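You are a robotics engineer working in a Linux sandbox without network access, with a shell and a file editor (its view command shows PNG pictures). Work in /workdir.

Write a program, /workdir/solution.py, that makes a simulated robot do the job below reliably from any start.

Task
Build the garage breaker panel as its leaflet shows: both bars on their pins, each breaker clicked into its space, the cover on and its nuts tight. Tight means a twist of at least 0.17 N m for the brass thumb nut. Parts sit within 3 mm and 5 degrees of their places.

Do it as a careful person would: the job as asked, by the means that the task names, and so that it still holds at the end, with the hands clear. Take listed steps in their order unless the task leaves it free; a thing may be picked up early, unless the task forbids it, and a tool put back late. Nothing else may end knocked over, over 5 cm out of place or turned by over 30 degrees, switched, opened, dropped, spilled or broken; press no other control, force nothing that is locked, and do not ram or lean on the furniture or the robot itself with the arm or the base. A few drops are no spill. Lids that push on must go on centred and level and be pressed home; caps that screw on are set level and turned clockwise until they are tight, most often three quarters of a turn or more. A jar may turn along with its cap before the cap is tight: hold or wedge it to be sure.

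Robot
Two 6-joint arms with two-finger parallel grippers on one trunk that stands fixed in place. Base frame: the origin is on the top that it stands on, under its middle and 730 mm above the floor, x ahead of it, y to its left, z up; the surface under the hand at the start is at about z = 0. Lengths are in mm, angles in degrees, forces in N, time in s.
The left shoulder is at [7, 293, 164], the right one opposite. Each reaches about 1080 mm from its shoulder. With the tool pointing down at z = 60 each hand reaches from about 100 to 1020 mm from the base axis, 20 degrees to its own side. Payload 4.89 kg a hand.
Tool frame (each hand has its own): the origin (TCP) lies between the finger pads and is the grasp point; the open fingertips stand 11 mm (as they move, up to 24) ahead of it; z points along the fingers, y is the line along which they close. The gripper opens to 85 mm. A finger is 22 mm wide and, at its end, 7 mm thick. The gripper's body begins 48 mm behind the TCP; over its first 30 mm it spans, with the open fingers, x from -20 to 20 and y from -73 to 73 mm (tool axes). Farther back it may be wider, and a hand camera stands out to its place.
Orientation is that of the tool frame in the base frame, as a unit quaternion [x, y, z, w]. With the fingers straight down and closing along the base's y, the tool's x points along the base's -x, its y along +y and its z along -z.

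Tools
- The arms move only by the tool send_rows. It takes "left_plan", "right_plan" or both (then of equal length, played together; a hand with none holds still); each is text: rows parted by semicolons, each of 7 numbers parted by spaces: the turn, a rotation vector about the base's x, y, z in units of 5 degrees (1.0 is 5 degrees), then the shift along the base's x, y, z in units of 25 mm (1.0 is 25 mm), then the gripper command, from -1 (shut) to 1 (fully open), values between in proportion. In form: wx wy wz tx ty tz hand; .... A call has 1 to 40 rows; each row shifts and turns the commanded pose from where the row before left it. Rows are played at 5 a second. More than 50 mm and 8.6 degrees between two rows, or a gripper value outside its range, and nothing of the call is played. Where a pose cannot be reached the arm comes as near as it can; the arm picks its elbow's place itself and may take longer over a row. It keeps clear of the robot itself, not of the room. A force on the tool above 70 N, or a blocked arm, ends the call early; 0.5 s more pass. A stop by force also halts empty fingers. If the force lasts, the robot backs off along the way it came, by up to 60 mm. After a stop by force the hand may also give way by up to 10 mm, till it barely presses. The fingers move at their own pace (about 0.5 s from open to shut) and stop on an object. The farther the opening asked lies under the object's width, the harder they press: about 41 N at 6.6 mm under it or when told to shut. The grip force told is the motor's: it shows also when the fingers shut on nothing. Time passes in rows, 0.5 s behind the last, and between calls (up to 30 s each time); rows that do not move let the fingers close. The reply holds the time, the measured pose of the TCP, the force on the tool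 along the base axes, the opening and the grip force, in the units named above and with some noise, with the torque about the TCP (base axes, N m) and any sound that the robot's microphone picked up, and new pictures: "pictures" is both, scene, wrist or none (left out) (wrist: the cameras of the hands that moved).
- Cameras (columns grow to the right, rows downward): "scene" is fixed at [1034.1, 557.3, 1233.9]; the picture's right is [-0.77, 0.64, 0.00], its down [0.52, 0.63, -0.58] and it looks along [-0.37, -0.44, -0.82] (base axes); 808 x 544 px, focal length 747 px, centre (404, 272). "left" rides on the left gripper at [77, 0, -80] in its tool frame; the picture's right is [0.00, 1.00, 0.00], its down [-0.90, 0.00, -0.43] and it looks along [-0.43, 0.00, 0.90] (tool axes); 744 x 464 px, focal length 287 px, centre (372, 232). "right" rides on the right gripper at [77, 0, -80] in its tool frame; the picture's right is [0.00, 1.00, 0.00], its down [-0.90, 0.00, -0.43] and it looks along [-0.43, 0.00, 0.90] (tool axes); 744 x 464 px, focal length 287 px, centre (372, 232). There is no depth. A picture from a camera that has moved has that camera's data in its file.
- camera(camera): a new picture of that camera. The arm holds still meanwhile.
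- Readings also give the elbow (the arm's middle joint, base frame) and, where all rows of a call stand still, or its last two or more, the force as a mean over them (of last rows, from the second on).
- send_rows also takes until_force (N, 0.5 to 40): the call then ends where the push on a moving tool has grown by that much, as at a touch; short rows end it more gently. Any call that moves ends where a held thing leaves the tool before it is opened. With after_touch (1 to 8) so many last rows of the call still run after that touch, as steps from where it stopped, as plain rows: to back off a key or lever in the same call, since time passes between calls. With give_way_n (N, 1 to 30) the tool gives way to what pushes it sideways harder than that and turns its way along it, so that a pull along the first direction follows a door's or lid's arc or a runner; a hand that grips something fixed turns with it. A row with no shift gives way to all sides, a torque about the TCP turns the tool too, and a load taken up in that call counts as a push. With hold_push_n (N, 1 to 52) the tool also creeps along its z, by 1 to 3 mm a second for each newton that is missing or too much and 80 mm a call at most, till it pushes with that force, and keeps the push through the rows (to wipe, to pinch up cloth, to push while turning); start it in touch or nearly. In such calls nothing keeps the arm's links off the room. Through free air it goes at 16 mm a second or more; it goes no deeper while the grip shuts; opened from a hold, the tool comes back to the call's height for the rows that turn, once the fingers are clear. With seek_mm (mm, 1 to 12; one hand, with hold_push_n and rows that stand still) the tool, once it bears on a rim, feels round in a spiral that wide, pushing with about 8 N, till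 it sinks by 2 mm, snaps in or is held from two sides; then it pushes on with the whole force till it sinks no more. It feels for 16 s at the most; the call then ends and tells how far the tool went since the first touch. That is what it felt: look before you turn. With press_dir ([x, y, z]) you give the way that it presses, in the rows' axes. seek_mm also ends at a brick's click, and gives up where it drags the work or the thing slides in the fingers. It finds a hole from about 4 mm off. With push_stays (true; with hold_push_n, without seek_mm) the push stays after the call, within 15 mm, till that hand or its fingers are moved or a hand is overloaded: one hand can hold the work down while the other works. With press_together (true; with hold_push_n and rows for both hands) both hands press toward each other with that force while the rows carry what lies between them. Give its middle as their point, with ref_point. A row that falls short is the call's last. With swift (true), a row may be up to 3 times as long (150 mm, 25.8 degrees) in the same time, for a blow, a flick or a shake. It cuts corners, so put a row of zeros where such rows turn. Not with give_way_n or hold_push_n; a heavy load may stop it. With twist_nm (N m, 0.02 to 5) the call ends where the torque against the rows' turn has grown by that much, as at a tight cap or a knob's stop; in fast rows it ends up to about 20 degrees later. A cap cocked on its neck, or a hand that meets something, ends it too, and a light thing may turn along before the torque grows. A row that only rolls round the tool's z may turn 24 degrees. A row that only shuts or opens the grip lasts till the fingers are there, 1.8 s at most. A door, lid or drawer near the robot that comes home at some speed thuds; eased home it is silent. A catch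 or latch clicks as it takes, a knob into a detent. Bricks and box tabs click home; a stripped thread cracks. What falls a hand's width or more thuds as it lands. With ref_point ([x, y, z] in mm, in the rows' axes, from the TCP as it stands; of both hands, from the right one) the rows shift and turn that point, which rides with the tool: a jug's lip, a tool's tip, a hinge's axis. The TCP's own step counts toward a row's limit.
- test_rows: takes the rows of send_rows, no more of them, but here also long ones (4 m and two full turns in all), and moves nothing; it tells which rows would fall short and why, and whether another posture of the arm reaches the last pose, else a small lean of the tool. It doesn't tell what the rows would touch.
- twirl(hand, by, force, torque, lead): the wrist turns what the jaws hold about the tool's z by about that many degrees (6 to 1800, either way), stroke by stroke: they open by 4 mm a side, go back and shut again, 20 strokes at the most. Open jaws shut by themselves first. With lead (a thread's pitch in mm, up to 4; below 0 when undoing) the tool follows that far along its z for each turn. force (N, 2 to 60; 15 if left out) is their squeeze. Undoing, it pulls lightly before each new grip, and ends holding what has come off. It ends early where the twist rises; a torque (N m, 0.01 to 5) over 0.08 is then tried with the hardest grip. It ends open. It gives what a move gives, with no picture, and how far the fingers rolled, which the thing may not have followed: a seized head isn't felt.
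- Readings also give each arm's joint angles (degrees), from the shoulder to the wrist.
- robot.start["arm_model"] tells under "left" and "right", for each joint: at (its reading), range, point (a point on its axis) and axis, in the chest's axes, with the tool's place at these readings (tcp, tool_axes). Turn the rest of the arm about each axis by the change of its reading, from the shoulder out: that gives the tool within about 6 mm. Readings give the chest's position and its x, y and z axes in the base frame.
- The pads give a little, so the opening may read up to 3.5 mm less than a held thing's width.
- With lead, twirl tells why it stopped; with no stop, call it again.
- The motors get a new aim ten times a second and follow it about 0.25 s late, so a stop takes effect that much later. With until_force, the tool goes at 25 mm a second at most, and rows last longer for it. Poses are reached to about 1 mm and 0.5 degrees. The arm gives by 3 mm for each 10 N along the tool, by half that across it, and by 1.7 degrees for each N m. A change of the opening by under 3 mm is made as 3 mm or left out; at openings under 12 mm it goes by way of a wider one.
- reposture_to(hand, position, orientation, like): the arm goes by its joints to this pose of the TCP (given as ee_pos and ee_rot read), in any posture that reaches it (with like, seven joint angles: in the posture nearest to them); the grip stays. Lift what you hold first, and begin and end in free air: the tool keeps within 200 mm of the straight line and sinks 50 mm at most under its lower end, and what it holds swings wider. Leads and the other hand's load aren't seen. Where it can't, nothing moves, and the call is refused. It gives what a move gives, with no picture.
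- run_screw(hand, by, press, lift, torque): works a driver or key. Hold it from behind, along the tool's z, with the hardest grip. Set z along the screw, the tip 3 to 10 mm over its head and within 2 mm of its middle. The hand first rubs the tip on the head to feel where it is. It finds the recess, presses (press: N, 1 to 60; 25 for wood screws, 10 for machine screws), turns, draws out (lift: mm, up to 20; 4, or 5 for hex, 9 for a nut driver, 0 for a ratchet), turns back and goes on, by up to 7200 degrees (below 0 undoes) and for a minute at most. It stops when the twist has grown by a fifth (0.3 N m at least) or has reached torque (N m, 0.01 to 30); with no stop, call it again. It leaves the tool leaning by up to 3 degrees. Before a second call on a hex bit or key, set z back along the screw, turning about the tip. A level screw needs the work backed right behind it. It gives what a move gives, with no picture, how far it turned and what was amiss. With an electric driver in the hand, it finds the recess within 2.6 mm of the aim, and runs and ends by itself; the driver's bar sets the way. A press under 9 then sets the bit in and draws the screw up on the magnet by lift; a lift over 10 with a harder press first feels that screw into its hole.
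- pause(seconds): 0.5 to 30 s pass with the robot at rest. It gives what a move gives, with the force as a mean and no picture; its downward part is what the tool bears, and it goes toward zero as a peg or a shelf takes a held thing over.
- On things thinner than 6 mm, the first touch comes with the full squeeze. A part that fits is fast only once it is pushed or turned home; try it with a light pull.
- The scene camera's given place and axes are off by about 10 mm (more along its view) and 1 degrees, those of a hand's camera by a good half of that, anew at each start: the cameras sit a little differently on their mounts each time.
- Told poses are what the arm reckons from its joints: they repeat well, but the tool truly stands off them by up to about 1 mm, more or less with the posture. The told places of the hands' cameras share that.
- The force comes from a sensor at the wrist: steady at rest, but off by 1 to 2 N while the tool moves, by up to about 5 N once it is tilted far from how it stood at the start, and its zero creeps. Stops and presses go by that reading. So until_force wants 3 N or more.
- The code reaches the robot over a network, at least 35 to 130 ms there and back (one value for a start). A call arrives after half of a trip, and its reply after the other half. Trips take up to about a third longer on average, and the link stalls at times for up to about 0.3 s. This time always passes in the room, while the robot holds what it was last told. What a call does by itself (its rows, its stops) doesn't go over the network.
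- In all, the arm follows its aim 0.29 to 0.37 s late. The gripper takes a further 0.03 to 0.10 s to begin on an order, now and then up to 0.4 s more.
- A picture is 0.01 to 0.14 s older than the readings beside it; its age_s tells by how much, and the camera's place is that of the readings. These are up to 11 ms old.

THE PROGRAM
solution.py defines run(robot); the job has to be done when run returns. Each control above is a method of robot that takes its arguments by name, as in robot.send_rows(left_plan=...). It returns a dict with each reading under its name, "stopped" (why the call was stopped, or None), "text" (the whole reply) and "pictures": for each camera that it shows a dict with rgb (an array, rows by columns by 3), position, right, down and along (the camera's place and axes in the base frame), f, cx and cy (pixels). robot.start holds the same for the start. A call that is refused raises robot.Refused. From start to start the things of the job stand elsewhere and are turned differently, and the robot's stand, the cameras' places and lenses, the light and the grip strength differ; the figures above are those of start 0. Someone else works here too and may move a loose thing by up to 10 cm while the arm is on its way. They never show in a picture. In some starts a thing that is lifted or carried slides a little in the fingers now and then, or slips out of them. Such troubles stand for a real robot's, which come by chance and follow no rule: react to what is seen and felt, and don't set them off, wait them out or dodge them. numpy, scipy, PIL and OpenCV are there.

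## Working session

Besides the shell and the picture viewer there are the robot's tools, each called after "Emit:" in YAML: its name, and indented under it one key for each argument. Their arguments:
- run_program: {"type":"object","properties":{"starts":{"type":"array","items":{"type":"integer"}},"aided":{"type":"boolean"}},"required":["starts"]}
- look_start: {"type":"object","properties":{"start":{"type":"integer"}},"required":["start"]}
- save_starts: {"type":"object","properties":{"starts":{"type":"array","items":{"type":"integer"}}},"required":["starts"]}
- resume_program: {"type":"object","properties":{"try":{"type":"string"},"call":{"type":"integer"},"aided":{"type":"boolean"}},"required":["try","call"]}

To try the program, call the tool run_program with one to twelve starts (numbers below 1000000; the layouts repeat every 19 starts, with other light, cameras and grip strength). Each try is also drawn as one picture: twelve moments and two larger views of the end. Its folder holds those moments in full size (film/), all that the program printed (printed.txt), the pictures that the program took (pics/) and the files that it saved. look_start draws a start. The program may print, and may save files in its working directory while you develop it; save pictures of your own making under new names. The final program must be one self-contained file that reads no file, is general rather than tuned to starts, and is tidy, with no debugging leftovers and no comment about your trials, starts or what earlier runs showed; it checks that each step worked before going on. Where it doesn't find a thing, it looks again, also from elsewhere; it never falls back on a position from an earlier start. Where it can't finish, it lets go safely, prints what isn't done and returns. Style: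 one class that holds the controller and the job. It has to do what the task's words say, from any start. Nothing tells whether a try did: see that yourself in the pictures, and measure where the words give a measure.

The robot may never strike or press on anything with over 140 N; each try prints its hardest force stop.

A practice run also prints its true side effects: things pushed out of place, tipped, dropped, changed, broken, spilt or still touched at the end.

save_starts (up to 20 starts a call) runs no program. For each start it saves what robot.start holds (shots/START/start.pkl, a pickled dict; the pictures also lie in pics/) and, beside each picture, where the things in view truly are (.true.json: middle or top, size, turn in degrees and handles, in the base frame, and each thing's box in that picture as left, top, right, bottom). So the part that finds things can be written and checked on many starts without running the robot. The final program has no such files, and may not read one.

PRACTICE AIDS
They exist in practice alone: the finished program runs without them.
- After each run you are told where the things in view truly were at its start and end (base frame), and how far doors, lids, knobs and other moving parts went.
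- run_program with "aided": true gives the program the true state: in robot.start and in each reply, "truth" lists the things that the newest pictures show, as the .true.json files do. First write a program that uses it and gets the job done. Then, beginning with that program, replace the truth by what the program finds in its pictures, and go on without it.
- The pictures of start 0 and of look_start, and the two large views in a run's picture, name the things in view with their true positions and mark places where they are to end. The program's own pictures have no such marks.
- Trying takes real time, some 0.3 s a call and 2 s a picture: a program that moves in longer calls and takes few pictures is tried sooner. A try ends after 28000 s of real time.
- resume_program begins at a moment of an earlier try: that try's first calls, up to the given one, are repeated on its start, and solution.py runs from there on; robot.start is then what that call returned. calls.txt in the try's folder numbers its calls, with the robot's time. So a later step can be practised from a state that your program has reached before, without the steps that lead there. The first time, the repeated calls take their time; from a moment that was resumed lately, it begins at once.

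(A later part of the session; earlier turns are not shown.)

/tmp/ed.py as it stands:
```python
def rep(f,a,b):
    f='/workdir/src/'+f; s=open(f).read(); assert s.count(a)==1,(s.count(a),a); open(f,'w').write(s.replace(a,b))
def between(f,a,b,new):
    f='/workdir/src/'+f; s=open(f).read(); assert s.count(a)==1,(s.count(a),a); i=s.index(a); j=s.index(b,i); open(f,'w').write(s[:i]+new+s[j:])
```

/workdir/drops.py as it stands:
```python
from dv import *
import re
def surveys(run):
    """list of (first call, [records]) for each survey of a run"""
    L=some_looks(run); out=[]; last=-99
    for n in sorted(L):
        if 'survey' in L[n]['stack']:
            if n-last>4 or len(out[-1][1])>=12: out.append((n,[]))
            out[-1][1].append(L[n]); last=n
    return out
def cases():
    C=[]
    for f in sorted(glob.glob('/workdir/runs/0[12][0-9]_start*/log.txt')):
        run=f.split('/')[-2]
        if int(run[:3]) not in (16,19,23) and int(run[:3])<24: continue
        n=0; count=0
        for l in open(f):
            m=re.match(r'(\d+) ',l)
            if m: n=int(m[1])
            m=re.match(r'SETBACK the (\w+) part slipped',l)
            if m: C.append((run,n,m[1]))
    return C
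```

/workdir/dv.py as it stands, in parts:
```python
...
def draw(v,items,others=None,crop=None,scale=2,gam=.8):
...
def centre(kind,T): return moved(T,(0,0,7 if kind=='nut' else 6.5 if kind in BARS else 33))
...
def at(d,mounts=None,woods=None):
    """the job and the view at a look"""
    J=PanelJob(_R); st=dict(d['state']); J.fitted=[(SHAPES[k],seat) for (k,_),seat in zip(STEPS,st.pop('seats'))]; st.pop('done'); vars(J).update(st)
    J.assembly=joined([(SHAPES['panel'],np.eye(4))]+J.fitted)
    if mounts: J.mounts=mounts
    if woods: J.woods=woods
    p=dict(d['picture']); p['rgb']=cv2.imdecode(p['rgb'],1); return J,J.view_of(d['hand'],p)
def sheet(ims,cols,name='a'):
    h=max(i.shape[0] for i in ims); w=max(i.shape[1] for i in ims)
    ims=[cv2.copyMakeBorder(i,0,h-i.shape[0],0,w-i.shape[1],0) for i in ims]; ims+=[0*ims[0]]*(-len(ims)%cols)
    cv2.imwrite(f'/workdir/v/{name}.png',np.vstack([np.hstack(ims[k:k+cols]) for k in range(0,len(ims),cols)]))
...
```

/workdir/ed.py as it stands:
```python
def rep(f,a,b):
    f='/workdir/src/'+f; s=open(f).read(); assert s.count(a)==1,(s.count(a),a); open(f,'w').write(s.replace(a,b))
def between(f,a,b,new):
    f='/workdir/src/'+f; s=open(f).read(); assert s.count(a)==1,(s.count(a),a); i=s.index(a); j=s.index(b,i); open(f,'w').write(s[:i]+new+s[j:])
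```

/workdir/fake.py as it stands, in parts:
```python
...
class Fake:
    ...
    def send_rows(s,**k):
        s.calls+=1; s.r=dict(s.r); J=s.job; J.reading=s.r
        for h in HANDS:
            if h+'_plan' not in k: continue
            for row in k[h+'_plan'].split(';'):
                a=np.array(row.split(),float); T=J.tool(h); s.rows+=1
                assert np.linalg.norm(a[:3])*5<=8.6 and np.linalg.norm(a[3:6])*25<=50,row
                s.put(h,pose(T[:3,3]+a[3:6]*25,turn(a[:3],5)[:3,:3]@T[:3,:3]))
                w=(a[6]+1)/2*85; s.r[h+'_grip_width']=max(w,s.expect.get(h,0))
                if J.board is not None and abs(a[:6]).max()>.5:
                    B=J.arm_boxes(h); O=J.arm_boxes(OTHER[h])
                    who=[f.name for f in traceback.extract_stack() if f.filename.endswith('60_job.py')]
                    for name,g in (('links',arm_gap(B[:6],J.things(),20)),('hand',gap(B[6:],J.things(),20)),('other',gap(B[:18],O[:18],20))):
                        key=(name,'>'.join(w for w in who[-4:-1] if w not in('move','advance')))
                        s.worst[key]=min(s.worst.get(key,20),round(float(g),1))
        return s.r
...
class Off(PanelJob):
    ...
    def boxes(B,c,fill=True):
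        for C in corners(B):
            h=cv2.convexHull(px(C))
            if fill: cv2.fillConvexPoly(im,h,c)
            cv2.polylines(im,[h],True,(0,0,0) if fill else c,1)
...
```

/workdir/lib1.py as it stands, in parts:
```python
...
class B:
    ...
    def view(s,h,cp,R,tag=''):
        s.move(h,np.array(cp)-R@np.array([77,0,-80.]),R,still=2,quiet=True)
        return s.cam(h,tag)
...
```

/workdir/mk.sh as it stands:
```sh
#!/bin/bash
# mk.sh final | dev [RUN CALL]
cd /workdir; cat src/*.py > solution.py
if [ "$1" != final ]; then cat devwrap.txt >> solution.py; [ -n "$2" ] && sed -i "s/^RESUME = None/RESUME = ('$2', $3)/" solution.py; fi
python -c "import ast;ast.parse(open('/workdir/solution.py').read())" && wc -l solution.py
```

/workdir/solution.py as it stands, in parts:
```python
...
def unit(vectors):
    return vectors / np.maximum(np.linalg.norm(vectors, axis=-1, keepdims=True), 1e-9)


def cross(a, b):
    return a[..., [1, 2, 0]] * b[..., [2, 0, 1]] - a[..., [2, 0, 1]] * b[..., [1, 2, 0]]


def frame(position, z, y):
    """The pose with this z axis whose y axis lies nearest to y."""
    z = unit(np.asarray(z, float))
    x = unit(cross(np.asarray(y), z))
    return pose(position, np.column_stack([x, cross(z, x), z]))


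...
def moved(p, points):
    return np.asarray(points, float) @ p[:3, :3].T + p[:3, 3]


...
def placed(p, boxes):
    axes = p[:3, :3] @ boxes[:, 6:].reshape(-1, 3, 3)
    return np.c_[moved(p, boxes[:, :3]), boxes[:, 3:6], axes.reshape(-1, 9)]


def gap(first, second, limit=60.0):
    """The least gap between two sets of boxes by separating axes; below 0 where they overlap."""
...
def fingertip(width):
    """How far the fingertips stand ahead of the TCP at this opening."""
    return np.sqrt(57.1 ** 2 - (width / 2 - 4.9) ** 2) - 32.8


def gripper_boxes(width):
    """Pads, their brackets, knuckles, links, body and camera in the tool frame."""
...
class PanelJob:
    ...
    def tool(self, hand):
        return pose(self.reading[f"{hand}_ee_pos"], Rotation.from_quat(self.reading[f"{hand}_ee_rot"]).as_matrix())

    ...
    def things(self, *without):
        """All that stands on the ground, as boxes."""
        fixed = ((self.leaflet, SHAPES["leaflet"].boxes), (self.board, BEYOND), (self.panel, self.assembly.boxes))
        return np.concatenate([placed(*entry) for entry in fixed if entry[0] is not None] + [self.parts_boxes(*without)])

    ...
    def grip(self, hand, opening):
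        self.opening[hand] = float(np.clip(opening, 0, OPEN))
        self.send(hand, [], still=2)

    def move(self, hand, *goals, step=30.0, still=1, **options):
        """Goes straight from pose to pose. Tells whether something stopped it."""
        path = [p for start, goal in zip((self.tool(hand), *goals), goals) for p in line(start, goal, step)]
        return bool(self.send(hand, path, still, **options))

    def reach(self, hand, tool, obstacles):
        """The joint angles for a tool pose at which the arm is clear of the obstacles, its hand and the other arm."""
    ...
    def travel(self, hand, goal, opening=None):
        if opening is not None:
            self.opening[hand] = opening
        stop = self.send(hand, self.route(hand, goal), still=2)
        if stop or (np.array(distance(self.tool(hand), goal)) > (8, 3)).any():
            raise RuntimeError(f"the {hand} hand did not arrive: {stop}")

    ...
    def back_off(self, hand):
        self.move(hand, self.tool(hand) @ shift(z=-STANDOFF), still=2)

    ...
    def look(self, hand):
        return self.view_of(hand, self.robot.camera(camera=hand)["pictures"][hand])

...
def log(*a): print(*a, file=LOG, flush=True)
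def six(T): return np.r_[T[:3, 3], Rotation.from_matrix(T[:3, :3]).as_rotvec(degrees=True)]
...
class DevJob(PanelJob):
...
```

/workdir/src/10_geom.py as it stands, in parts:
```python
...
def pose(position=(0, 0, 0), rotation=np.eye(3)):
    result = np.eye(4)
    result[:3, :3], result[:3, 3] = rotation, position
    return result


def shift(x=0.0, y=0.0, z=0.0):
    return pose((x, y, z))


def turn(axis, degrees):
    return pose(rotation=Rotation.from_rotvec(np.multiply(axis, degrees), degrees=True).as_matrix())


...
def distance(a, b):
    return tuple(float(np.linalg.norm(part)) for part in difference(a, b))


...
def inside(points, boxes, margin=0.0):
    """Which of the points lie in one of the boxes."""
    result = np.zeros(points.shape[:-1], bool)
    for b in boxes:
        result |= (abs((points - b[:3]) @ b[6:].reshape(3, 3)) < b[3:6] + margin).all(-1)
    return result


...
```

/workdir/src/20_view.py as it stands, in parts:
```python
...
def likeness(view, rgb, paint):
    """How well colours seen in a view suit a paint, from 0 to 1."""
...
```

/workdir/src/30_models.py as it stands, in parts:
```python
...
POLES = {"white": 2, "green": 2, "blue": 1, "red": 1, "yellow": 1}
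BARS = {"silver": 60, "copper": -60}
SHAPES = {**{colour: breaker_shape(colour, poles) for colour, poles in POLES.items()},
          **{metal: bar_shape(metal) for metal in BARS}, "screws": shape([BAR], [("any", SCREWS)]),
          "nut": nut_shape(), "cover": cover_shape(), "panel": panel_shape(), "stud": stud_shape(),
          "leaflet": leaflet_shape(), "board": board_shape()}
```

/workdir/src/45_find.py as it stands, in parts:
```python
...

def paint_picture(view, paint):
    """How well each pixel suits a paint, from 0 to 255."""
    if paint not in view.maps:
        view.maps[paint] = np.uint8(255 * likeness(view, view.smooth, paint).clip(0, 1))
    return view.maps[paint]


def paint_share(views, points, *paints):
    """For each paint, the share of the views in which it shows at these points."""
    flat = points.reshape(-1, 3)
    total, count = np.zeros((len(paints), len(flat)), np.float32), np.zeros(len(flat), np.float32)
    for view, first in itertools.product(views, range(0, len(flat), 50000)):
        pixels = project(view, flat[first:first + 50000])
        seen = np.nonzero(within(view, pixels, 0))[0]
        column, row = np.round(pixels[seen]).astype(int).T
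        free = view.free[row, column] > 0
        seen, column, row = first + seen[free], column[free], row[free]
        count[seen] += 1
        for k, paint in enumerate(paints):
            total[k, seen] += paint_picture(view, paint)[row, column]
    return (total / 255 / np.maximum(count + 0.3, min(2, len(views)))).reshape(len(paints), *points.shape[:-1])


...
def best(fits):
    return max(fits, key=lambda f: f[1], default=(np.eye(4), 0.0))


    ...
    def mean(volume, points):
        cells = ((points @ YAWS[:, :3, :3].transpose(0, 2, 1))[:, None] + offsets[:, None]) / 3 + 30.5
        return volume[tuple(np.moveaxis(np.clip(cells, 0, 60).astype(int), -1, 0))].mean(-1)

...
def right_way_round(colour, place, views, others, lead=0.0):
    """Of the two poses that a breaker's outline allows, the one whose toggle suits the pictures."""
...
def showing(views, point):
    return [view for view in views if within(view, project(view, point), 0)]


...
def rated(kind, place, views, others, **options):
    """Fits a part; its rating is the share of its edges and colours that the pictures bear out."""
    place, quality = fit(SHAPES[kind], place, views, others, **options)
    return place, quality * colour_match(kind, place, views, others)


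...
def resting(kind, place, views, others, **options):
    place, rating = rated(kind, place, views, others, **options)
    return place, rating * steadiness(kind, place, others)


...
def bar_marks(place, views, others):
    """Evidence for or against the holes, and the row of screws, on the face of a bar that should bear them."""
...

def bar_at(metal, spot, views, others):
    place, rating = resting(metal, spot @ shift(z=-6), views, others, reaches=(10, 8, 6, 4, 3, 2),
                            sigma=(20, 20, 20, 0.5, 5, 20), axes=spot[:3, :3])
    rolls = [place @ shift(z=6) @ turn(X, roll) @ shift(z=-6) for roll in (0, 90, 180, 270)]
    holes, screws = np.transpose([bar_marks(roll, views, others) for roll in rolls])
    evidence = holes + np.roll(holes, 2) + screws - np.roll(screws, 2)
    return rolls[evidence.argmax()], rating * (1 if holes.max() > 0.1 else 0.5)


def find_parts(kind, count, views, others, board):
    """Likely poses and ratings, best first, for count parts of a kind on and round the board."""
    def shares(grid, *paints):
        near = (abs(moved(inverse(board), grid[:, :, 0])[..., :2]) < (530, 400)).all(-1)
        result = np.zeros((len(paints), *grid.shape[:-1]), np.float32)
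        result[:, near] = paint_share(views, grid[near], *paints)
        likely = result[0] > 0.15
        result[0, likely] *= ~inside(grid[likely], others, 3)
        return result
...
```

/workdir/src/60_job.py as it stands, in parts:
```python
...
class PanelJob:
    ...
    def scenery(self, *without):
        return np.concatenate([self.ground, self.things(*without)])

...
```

View /workdir/v/a.png

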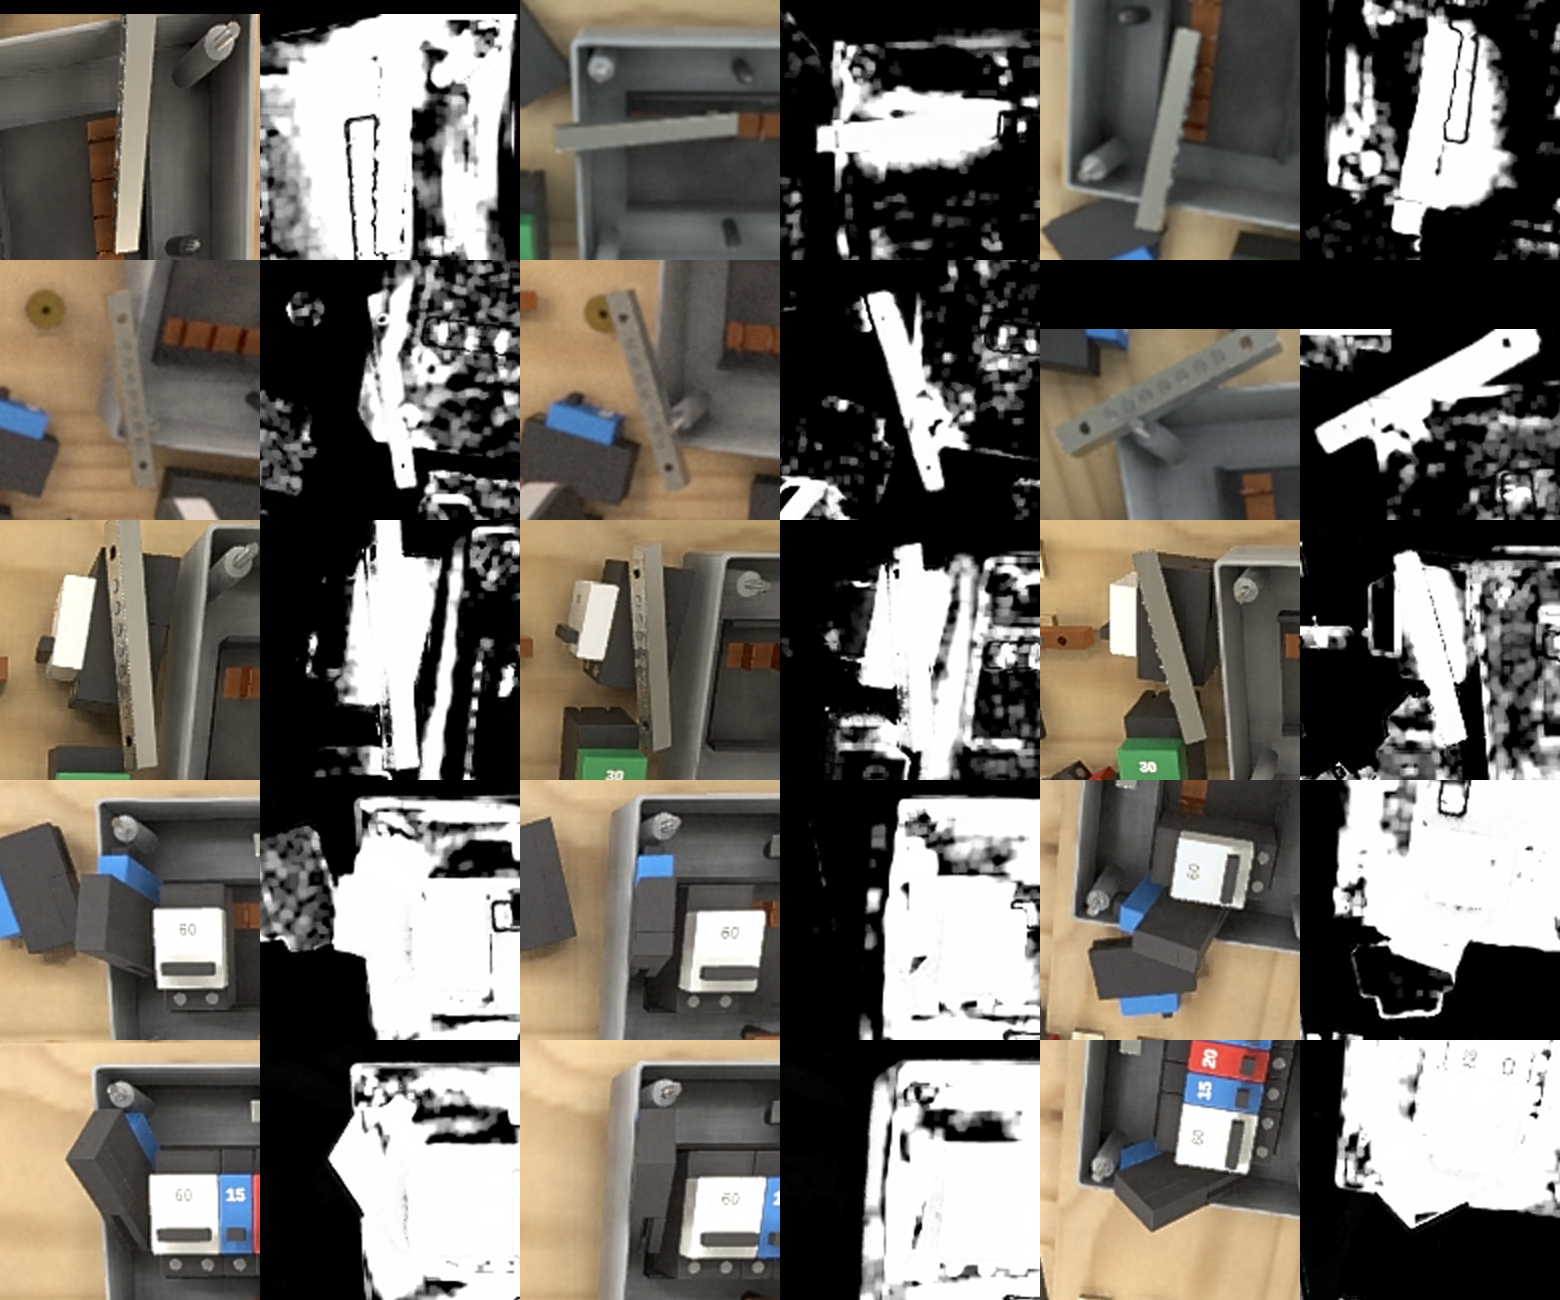

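```bash
cd /workdir && cat > fall.py <<'E'
from drops import *
def edge_picture(view):
    if "edge" not in view.maps:
        slope = np.sqrt(sum((cv2.Sobel(view.smooth, -1, *way) ** 2).sum(2) for way in ((0, 1), (1, 0)))) / 4
        contrast = slope / (np.linalg.norm(view.smooth, axis=2) + 40)
        view.maps["edge"] = np.uint8(255 * cv2.blur(contrast ** 2 / (contrast ** 2 + 0.12 ** 2), (2, 2)))
def tumbled(kind, point, views, others, random, N=150000, keep=4000, top=40, truth=None):
    model, low = SHAPES[kind], np.r_[point[:2] - 180, -6]
    for v in views: edge_picture(v)
    grid = low + np.moveaxis(np.mgrid[0:360:3, 0:360:3, 0:150:3], 0, -1)
    volumes = paint_share(views, grid, "edge", *model.skin)
    volumes[0] *= ~inside(grid, others, 2)
    volumes[1:] -= 2.0 * inside(grid, others, -1.5)
    middle = model.boxes[0, :3]
    probes = [(volume, random.permutation(rows)[:count, :3] - middle)
              for volume, rows, count in zip(volumes, (model.edges, *model.skin.values()), (100, 30, 30))]
    def scores(centres, turns):
        means = []
        for volume, points in probes:
            cells = np.clip((points @ turns.inv().as_matrix() + centres[:, None] - low) / 3 + 0.5, 0, np.array(volume.shape) - 1)
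            means.append(volume[tuple(np.moveaxis(cells.astype(int), -1, 0))].mean(1))
        return np.prod(np.maximum(means, 0), axis=0) * means[0]
    batches = [(low + random.uniform((60, 60, 10), (300, 300, 110), (10000, 3)), Rotation.random(10000, random)) for _ in range(N // 10000)]
    score = np.concatenate([scores(*b) for b in batches]); chosen = np.argsort(-score)[:keep]
    centres, turns, score = np.concatenate([b[0] for b in batches])[chosen], Rotation.concatenate([b[1] for b in batches])[chosen], score[chosen]
    for spread in np.geomspace(8, 1, 60):
        trial = centres + random.normal(0, spread, centres.shape), Rotation.from_rotvec(random.normal(0, spread / 40, centres.shape)) * turns
        new = scores(*trial); better = new > score
        centres[better], turns[better], score[better] = trial[0][better], trial[1][better], new[better]
    guesses = []
    for k in np.argsort(-score):
        guess = pose(centres[k], turns[k].as_matrix()) @ pose(-middle)
        if all((np.array(distance(guess, g)) > (8, 15)).any() for g in guesses):
            guesses.append(guess)
            if len(guesses) == top: break
    if truth is not None: print('   ranks near truth', [i for i, g in enumerate(guesses) if np.linalg.norm(centre(kind, g) - truth) < 10][:8], 'top score %.3f' % score.max())
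    rough = sorted((rated(kind, g, views, others, reaches=(5, 4, 3, 2)) for g in guesses), key=lambda f: -f[1])
    return [resting(kind, p, views, others, reaches=(3, 2, 2)) for p, _ in rough[:6]]
def load(name):
    D=pickle.load(open(f'/workdir/v/drops/{name}.pkl','rb'))
    J=at(D['recs'][0])[0]; V=[at(d)[1] for d in D['recs']]
    run,n=name.rsplit('_',1)
    l=[l for l in open(f'/workdir/runs/{run}/log.txt') if l.startswith(n+' ')][0]
    D['point']=np.array([float(x) for x in re.search(r'\[(.*?)\]',l)[1].split()])
    return D,J,V
E
cat > /tmp/t.py <<'E'
from fall import *
for name in ('019_start46_43','019_start48_37','019_start52_37','019_start55_207','019_start55_498','019_start40_354','019_start49_318'):
    D,J,V=load(name); c=np.array(D['truth']['centre'],float); k=D['kind']; t=time.time()
    print(name,k,'point',D['point'],'truth',c)
    F=tumbled(k,D['point'],showing(V,D['point']*(1,1,0.3)),J.scenery(),np.random.default_rng(0),truth=c)
    print('  ',[((centre(k,T)-c).round().tolist(),round(float(q),2)) for T,q in F[:4]],'%.0fs'%(time.time()-t))
E
python - < /tmp/t.py
```

```text
019_start46_43 silver point [409.4   7.  139.2] truth [431. -69.  54.]
   ranks near truth [0, 1, 3, 4, 5, 10, 12, 15] top score 0.340
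   [([-2.0, -0.0, 3.0], 0.5), ([-1.0, 0.0, 3.0], 0.5), ([-1.0, 0.0, 2.0], 0.48), ([-2.0, 0.0, 3.0], 0.49)] 8s
019_start48_37 silver point [ 613.8 -100.3  145.9] truth [ 599. -145.   71.]
   ranks near truth [1, 3, 8, 14, 16, 22, 23, 39] top score 0.168
   [([43.0, 100.0, -14.0], 0.19), ([2.0, -1.0, -1.0], 0.4), ([1.0, -0.0, -1.0], 0.4), ([40.0, 72.0, -14.0], 0.16)] 8s
019_start52_37 silver point [ 430.3 -113.5  145.8] truth [ 436. -167.   58.]
   ranks near truth [1, 18] top score 0.203
   [([109.0, 141.0, 3.0], 0.35), ([109.0, 122.0, 4.0], 0.36), ([109.0, 119.0, 4.0], 0.35), ([109.0, 114.0, 4.0], 0.35)] 8s
019_start55_207 blue point [519.9 -63.5 171.7] truth [ 497. -132.   58.]
   ranks near truth [1, 12, 20, 28] top score 0.157
   [([0.0, -1.0, -0.0], 0.44), ([0.0, -1.0, -0.0], 0.44), ([0.0, -1.0, -0.0], 0.44), ([0.0, -1.0, -0.0], 0.44)] 8s
019_start55_498 blue point [ 573.3 -112.2  207.4] truth [ 494. -131.   53.]
   ranks near truth [] top score 0.192
   [([206.0, -41.0, -32.0], 0.49), ([206.0, -41.0, -32.0], 0.49), ([206.0, -41.0, -32.0], 0.49), ([206.0, -41.0, -32.0], 0.49)] 8s
019_start40_354 blue point [605.  -71.9 159.9] truth [ 591. -119.   87.]
   ranks near truth [0, 1, 2, 3, 4, 5, 6, 7] top score 0.233
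   [([-1.0, 1.0, -0.0], 0.53), ([-1.0, 1.0, -0.0], 0.53), ([-1.0, 1.0, -0.0], 0.52), ([-1.0, 1.0, -0.0], 0.52)] 8s
019_start49_318 blue point [586.4  -2.5 197.1] truth [590. -15.  46.]
   ranks near truth [0, 1, 2, 4, 5, 13, 20, 24] top score 0.222
   [([-1.0, -0.0, -1.0], 0.65), ([-1.0, -0.0, -1.0], 0.65), ([-1.0, -0.0, -1.0], 0.65), ([-1.0, -0.0, -1.0], 0.65)] 8s
```

```bash
cd /workdir && cat > /tmp/t.py <<'E'
from fall import *
ims=[]
for name in ('019_start52_37','019_start48_37'):
    D,J,V=load(name); c=np.array(D['truth']['centre'],float); k=D['kind']; t=time.time()
    W=showing(V,D['point']*(1,1,0.3))
    F=tumbled(k,D['point'],W,J.scenery(),np.random.default_rng(0),truth=c)
    for T,q in F:
        rolls=[T @ shift(z=6) @ turn(X, roll) @ shift(z=-6) for roll in (0, 90, 180, 270)]
        print((centre(k,T)-c).round(),round(q,2),np.array([bar_marks(r,W,J.scenery()) for r in rolls]).T.round(2).tolist())
    T=F[0][0]; m=centre(k,T); W.sort(key=lambda v:np.linalg.norm(v.camera[:3,3]-m))
    ims+=[draw(v,[(SHAPES[k],T)],crop=(m,190),scale=3) for v in W[:8:2]]
sheet(ims,4)
E
python - < /tmp/t.py
```

```text
   ranks near truth [1, 18] top score 0.203
[109. 141.   3.] 0.35 [[0.0, -6.53, 0.0, 0.0], [0.0, -6.37, 0.0, 0.0]]
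[109. 122.   4.] 0.36 [[0.0, -4.66, 0.0, 0.0], [0.0, -5.29, 0.0, 0.0]]
[109. 119.   4.] 0.35 [[0.0, 0.0, 0.0, -5.05], [0.0, 0.0, 0.0, -5.25]]
[109. 114.   4.] 0.35 [[0.0, 0.0, 0.0, -5.01], [0.0, 0.0, 0.0, -4.01]]
[10.  1.  1.] 0.37 [[0.35, 0.0, 0.0, 4.41], [0.47, 0.0, 0.0, -4.81]]
[-0. -1.  1.] 0.49 [[0.8, 0.0, 0.07, -5.23], [0.8, 0.0, 0.08, -4.88]]
   ranks near truth [1, 3, 8, 14, 16, 22, 23, 39] top score 0.168
[ 43. 100. -14.] 0.19 [[0.0, -5.87, 0.0, 0.0], [0.0, -5.65, 0.0, 0.0]]
[ 2. -1. -1.] 0.4 [[0.0, 0.0, 0.0, 3.27], [0.0, 0.0, 0.0, 3.27]]
[ 1. -0. -1.] 0.4 [[3.26, 0.0, 0.0, 0.0], [3.26, 0.0, 0.0, 0.0]]
[ 40.  72. -14.] 0.16 [[0.0, 0.0, 0.0, -4.47], [0.0, 0.0, 0.0, -4.16]]
[37. 76. -9.] 0.23 [[0.0, 0.0, -3.82, 0.0], [0.0, 0.0, -2.9, 0.0]]
[ 1. -0. -1.] 0.4 [[3.25, 0.0, 0.0, 0.0], [3.25, 0.0, 0.0, 0.0]]
```

View /workdir/v/a.png

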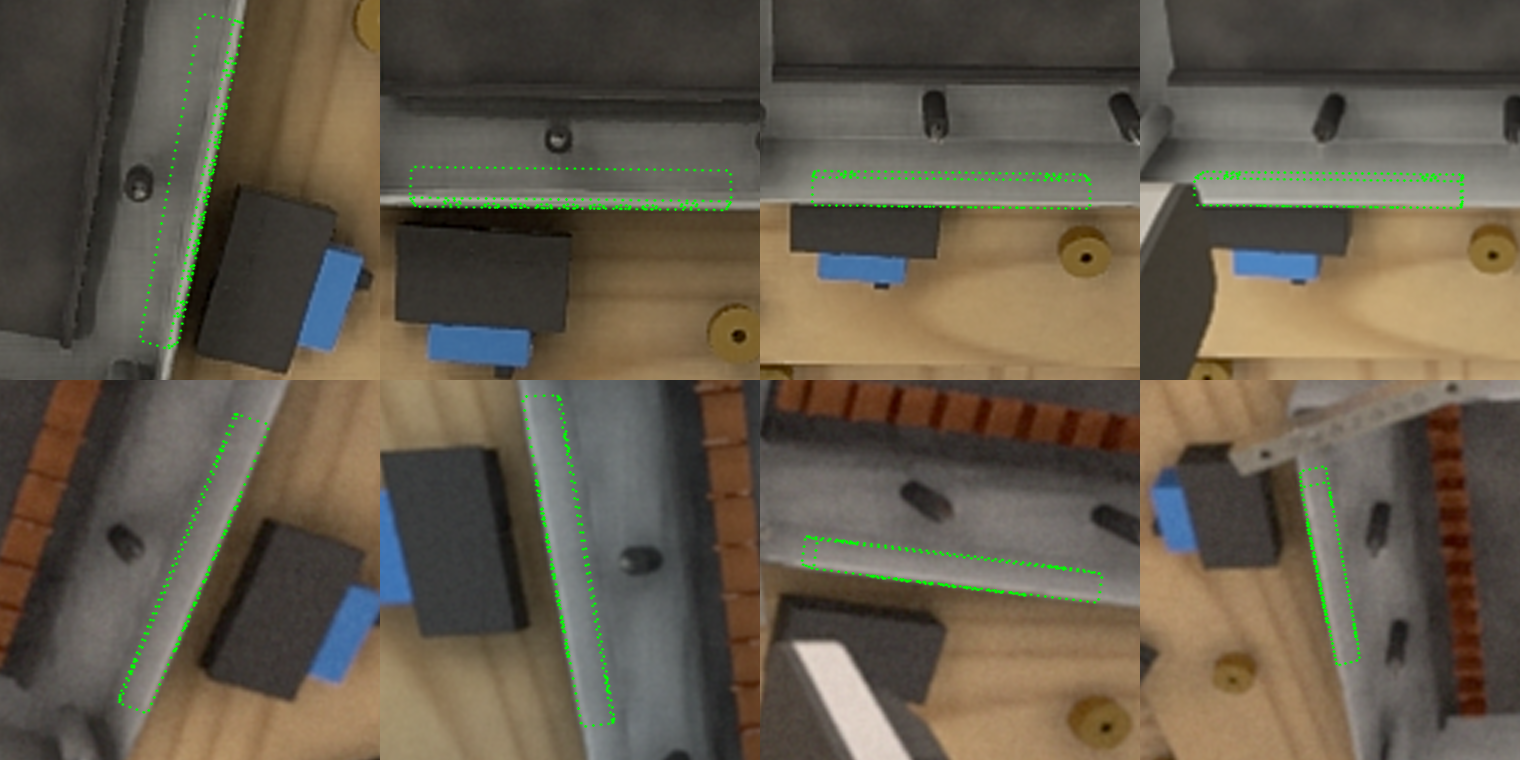

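```bash
cd /workdir && grep -m1 "NONE" runs/019_start39/log.txt; grep -m1 "NONE" runs/019_start42/log.txt; N=$(grep -m1 "NONE" runs/019_start39/log.txt | awk '{print $3}'); ./mk.sh dev 019_start39 $N && cat >> solution.py <<'E'
def advance(s, kind, seat):
    part = [p for p in s.loose if p.kind == kind][0]; hand = "right"
    for force, d in ((4, 20), (8, -10), (3, 15)):
        top = moved(part.place, (0, 0, 6)) + (0, 0, 6.5)
        away = unit((top - s.panel[:3, 3]) @ s.panel[:3, 0] * s.panel[:3, 0])
        start = frame(top + fingertip(0) * Z, -Z, cross(Z, away))
        if s.reach(hand, start, s.things()) is None: start = start @ turn(Z, 180)
        print("gap", gap(placed(start, gripper_boxes(0)), s.things(part)), six(start))
        s.travel(hand, shift(z=80) @ start, 0)
        s.move(hand, shift(z=8) @ start, step=10., still=0, until_force=6)
        s.move(hand, shift(z=-5) @ start, step=1., until_force=3)
        print("touch", s.tool(hand)[:3, 3] - start[:3, 3])
        s.move(hand, shift(*away * d) @ s.tool(hand), step=2., hold_push_n=force)
        print("dragged", s.tool(hand)[:3, 3] - start[:3, 3], s.reading["stopped"], s.reading["right_contact_force"])
        s.back_off(hand); s.grip(hand, 85)
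        v = s.look(hand); t = [t for t in SPY.truth if "neutral" in t["name"]][0]; print(force, d, t)
        part.place = shift(*t["centre"]) @ turn(Z, t["yaw"]) @ shift(z=-6.5)
    sys.exit()
DevJob.advance = advance
E
echo $N
```

```text
PLAN call 70 step 0 silver NONE 8s
PLAN call 64 step 0 silver NONE 6s
2033 solution.py
70
```

Emit:
resume_program:
  try: "019_start39"
  call: 70
  aided: true

```text
start 39: the program ran to its end; ended at 197 s after 21 calls; force stops 0; side effects: none; picture: runs/024_start39/film.png
truly, at the start (base frame, mm): garage breaker panel middle [526.0, -31.0, 47.0], turned 91.0 degrees; neutral bar middle [459.0, -338.0, 26.0], turned 91.0 degrees; ground bar middle [509.0, -337.0, 26.0], turned 91.0 degrees; panel cover middle [578.0, 275.0, 34.0], turned -179.0 degrees; white double breaker middle [769.0, -277.0, 30.0], turned 1.0 degrees; blue breaker middle [587.0, -291.0, 45.0], turned 91.0 degrees; red breaker middle [663.0, -105.0, 21.0], turned 59.0 degrees; blue breaker middle [663.0, -399.0, 21.0], turned 105.0 degrees; yellow breaker middle [543.0, -461.0, 19.0], turned -89.0 degrees; green double breaker middle [586.0, -229.0, 45.0], turned 91.0 degrees; red breaker middle [568.0, -342.0, 21.0], turned 87.0 degrees; blue breaker middle [767.0, 100.0, 19.0], turned 1.0 degrees; red breaker middle [758.0, -465.0, 17.0], turned -89.0 degrees; blue breaker middle [685.0, -272.0, 21.0], turned -42.0 degrees; brass thumb nut middle [769.0, 5.0, 7.0], turned 51.0 degrees; brass thumb nut middle [770.0, -141.0, 9.0], turned 99.0 degrees
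truly, at the end (base frame, mm): garage breaker panel middle [526.0, -25.0, 47.0], turned 91.0 degrees; neutral bar middle [492.0, -208.0, 19.0], turned -177.0 degrees; ground bar middle [509.0, -337.0, 26.0], turned 91.0 degrees; panel cover middle [578.0, 275.0, 34.0], turned -179.0 degrees; white double breaker middle [769.0, -277.0, 30.0], turned 1.0 degrees; blue breaker middle [587.0, -291.0, 45.0], turned 91.0 degrees; red breaker middle [663.0, -105.0, 21.0], turned 58.0 degrees; blue breaker middle [663.0, -399.0, 21.0], turned 103.0 degrees; yellow breaker middle [543.0, -461.0, 19.0], turned -89.0 degrees; green double breaker middle [586.0, -229.0, 45.0], turned 92.0 degrees; red breaker middle [568.0, -342.0, 21.0], turned 86.0 degrees; blue breaker middle [767.0, 100.0, 19.0], turned 1.0 degrees; red breaker middle [758.0, -465.0, 17.0], turned -89.0 degrees; blue breaker middle [685.0, -272.0, 21.0], turned -39.0 degrees; brass thumb nut middle [769.0, 5.0, 7.0], turned 51.0 degrees; brass thumb nut middle [770.0, -141.0, 9.0], turned 99.0 degrees
gap -0.053273946789243576 [ 490.6 -193.    48.6  125.5  129.    -0. ]
touch [ 0.3 -0.  40.2]
dragged [  0.9 -20.1  25.9] None [0.1, -0.1, 0.0]
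4 20 {'name': 'neutral bar', 'centre': [490.0, -194.0, 19.0], 'size': [120.0, 12.0, 13.0], 'yaw': -178.0, 'tilt': 0, 'foot_top_z': [12.0, 25.0]}
gap 0.4999993119395363 [ 490.  -194.    49.1  125.5  129.    -0. ]
touch [ 0.  -0.1  1. ]
dragged [0.7 5.2 0.9] None [-3.4, -17.9, 6.0]
8 -10 {'name': 'neutral bar', 'centre': [490.0, -194.0, 19.0], 'size': [120.0, 12.0, 13.0], 'yaw': -178.0, 'tilt': 0, 'foot_top_z': [12.0, 25.0]}
gap 0.4999993119395363 [ 490.  -194.    49.1  125.5  129.    -0. ]
touch [ 0.7  0.2 -0.2]
dragged [  2.2 -14.8   0.1] None [-0.4, 1.7, 2.2]
3 15 {'name': 'neutral bar', 'centre': [492.0, -208.0, 19.0], 'size': [120.0, 12.0, 13.0], 'yaw': -177.0, 'tilt': 0, 'foot_top_z': [12.0, 25.0]}
```

```bash
cd /workdir && cp -r src /tmp/src_run23 && cat > /tmp/t.py <<'E'
from ed import *
G='45_find.py'; F='60_job.py'
between(G,"def paint_picture(","def paint_share(",'''def paint_picture(view, paint):
    """How well each pixel suits a paint, from 0 to 255. The paint "edge" is that of any sharp change."""
    if paint == "edge" and paint not in view.maps:
        slope = np.sqrt(sum((cv2.Sobel(view.smooth, -1, *way) ** 2).sum(2) for way in ((0, 1), (1, 0))))
        contrast = slope / (np.linalg.norm(view.smooth, axis=2) + 40)
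        view.maps[paint] = np.uint8(255 * cv2.blur(contrast ** 2 / (contrast ** 2 + 0.48 ** 2), (2, 2)))
    elif paint not in view.maps:
        view.maps[paint] = np.uint8(255 * likeness(view, view.smooth, paint).clip(0, 1))
    return view.maps[paint]


''')
between(G,"def bar_at(","def find_parts(",'''def right_side_up(place, rating, views, others):
    """Of the four poses that a bar's outline allows, the one whose marks suit; the rating halves without holes."""
    rolls = [place @ shift(z=6) @ turn(X, roll) @ shift(z=-6) for roll in (0, 90, 180, 270)]
    holes, screws = np.transpose([bar_marks(roll, views, others) for roll in rolls])
    evidence = holes + np.roll(holes, 2) + screws - np.roll(screws, 2)
    return rolls[evidence.argmax()], rating * (1 if holes.max() > 0.1 else 0.5)


def bar_at(metal, spot, views, others):
    found = resting(metal, spot @ shift(z=-6), views, others, reaches=(10, 8, 6, 4, 3, 2),
                    sigma=(20, 20, 20, 0.5, 5, 20), axes=spot[:3, :3])
    return right_side_up(*found, views, others)


def swarm(model, point, views, others, random):
    """Poses round a point, turned any way, that have climbed to where the pictures show edges and paints."""
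    low, middle = np.r_[point[:2] - 180, -6], model.boxes[0, :3]
    grid = low + np.moveaxis(np.mgrid[:360:3, :360:3, :150:3], 0, -1)
    volumes = paint_share(views, grid, "edge", *model.skin)
    volumes[0] *= ~inside(grid, others, 3)
    volumes[1:] -= 2.0 * inside(grid, others, -1.5)
    probes = [random.permutation(rows)[:count, :3] - middle
              for rows, count in zip((model.edges, *model.skin.values()), (100, 30, 30))]

    def scores(centres, turns):
        means, axes = [], turns.inv().as_matrix()
        for volume, points in zip(volumes, probes):
            cells = np.clip((points @ axes + centres[:, None] - low) / 3 + 0.5, 0, np.subtract(volume.shape, 1))
            means.append(volume[tuple(cells.astype(int).T)].mean(0).clip(0))
        return np.prod(means, axis=0) * means[0]

    count, best_score = 5000, -1
    centres, turns = np.zeros((count, 3)), Rotation.identity(count)
    for spread in [None] * 40 + list(np.geomspace(8, 1, 60)):
        if spread:
            new_centres = random.normal(centres, spread)
            new_turns = Rotation.from_rotvec(random.normal(0, spread / 40, (count, 3))) * turns
        else:
            new_centres = low + random.uniform((50, 50, 10), (310, 310, 110), (count, 3))
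            new_turns = Rotation.from_quat(random.normal(size=(count, 4)))
        score = scores(new_centres, new_turns)
        better, best_score = score > best_score, np.maximum(score, best_score)
        centres[better], turns[better] = new_centres[better], new_turns[better]
    return (pose(centres[k], turns[k].as_matrix()) @ pose(-middle) for k in np.argsort(-best_score))


def find_fallen(kind, point, views, others, random):
    """The likeliest pose, and its rating, of a part that may have fallen any way round near a point."""
    guesses = []
    for guess in swarm(SHAPES[kind], point, views, others, random):
        if len(guesses) < 50 and all((np.array(distance(guess, g)) > (8, 15)).any() for g in guesses):
            guesses.append(guess)
    rough = sorted((rated(kind, guess, views, others, reaches=(5, 4, 3, 2)) for guess in guesses), key=lambda f: -f[1])
    fits = [resting(kind, right_way_round(kind, place, views, others) if kind in POLES else place, views, others,
                    reaches=(3, 2, 2)) for place, _ in rough[:12]]
    return best(right_side_up(*found, views, others) if kind in BARS else found for found in fits)


''')
E
python - < /tmp/t.py && cat > fall.py <<'E'
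from drops import *
def load(name):
    D=pickle.load(open(f'/workdir/v/drops/{name}.pkl','rb'))
    J=at(D['recs'][0])[0]; V=[at(d)[1] for d in D['recs']]
    run,n=name.rsplit('_',1)
    l=[l for l in open(f'/workdir/runs/{run}/log.txt') if l.startswith(n+' ')][0]
    D['point']=np.array([float(x) for x in re.search(r'\[(.*?)\]',l)[1].split()])
    return D,J,V
E
cat > /tmp/p.py <<'E'
from fall import *
import sys
names=sorted(f[:-4] for f in os.listdir('v/drops'))
for name in names[int(os.environ['K'])::2]:
    D,J,V=load(name); c=np.array(D['truth']['centre'],float); k=D['kind']; t=time.time()
    if k=='nut': continue
    T,q=find_fallen(k,D['point'],showing(V,D['point']*(1,1,0.3)),J.scenery(),np.random.default_rng(0))
    print(name,k,'off',np.linalg.norm((c-D['point'])[:2]).round(),(centre(k,T)-c).round(),'tilt',D['truth']['tilt'],round(np.degrees(np.arccos(T[2,2]))),'%.2f %.0fs'%(q,time.time()-t),flush=True)
E
(K=0 python - < /tmp/p.py > /tmp/o0 2>&1 &  K=1 python - < /tmp/p.py > /tmp/o1 2>&1; wait); sort /tmp/o0 /tmp/o1
```

```text
016_start26_62 copper off 14.0 [-55. 143.  24.] tilt 172 76 0.09 8s
019_start39_43 silver off 50.0 [112.  92.  62.] tilt 0 73 0.14 7s
019_start40_283 blue off 20.0 [-0.  1.  0.] tilt 90 90 0.69 8s
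019_start40_354 blue off 49.0 [-1.  1. -0.] tilt 69 69 0.53 8s
019_start40_43 silver off 1.0 [-0.  2.  0.] tilt 0 5 0.50 8s
019_start40_434 green off 18.0 [ 0.  1. -0.] tilt 90 89 0.62 9s
019_start40_510 red off 47.0 [-0.  1.  1.] tilt 90 90 0.64 7s
019_start40_90 copper off 38.0 [-0.  1. -0.] tilt 0 0 0.29 8s
019_start42_37 silver off 44.0 [-148.   66.   53.] tilt 0 11 0.09 8s
019_start44_184 red off 75.0 [-0.  0. -1.] tilt 0 0 0.52 8s
019_start44_232 blue off 40.0 [-0. -0. -0.] tilt 116 115 0.59 8s
019_start44_289 yellow off 6.0 [0. 0. 0.] tilt 93 92 0.50 8s
019_start44_379 green off 8.0 [-0. -0. -0.] tilt 90 90 0.63 7s
019_start44_43 silver off 1.0 [-1.  1. -0.] tilt 0 1 0.40 8s
019_start44_456 blue off 15.0 [ 0. -0.  1.] tilt 87 86 0.62 7s
019_start44_89 copper off 1.0 [-1.  0. -0.] tilt 0 5 0.35 8s
019_start46_43 silver off 79.0 [-2.  0.  3.] tilt 89 81 0.25 8s
019_start48_37 silver off 47.0 [ 1. -1. -1.] tilt 0 3 0.40 9s
019_start49_135 copper off 73.0 [ 0.  0. -1.] tilt 0 3 0.37 8s
019_start49_219 red off 69.0 [ 1. -0. -1.] tilt 101 101 0.60 8s
019_start49_318 blue off 13.0 [-1. -0. -1.] tilt 24 24 0.65 9s
019_start49_36 silver off 0.0 [ 1.  0. -0.] tilt 0 1 0.42 7s
019_start49_374 yellow off 12.0 [ 0.  0. -0.] tilt 90 89 0.54 8s
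019_start49_511 blue off 66.0 [ 0.  0. -1.] tilt 106 106 0.58 8s
019_start49_620 red off 22.0 [-0. -0. -0.] tilt 90 88 0.45 9s
019_start52_37 silver off 54.0 [-0. -0.  0.] tilt 70 71 0.48 8s
019_start55_117 white off 8.0 [-1. -0. -0.] tilt 90 89 0.61 8s
019_start55_207 blue off 72.0 [ 0. -1. -0.] tilt 104 104 0.44 8s
019_start55_298 red off 36.0 [-0. -1. -0.] tilt 90 90 0.41 9s
019_start55_36 silver off 38.0 [-1.  0. -0.] tilt 0 6 0.43 8s
019_start55_498 blue off 81.0 [206. -41. -32.] tilt 133 88 0.49 8s
019_start55_594 red off 25.0 [-0. -2. -0.] tilt 90 90 0.50 8s
023_start59_184 yellow off 39.0 [ 0. -0. -1.] tilt 105 104 0.48 8s
023_start59_69 white off 6.0 [-0.  0. -1.] tilt 90 89 0.57 8s
023_start62_234 red off 11.0 [-0. -1. -1.] tilt 90 91 0.57 8s
023_start62_293 blue off 36.0 [-0. -1.  0.] tilt 80 79 0.59 8s
023_start67_303 red off 9.0 [-0. -0. -0.] tilt 90 89 0.57 8s
023_start67_49 copper off 5.0 [ 0. -0. -1.] tilt 0 3 0.41 8s
```

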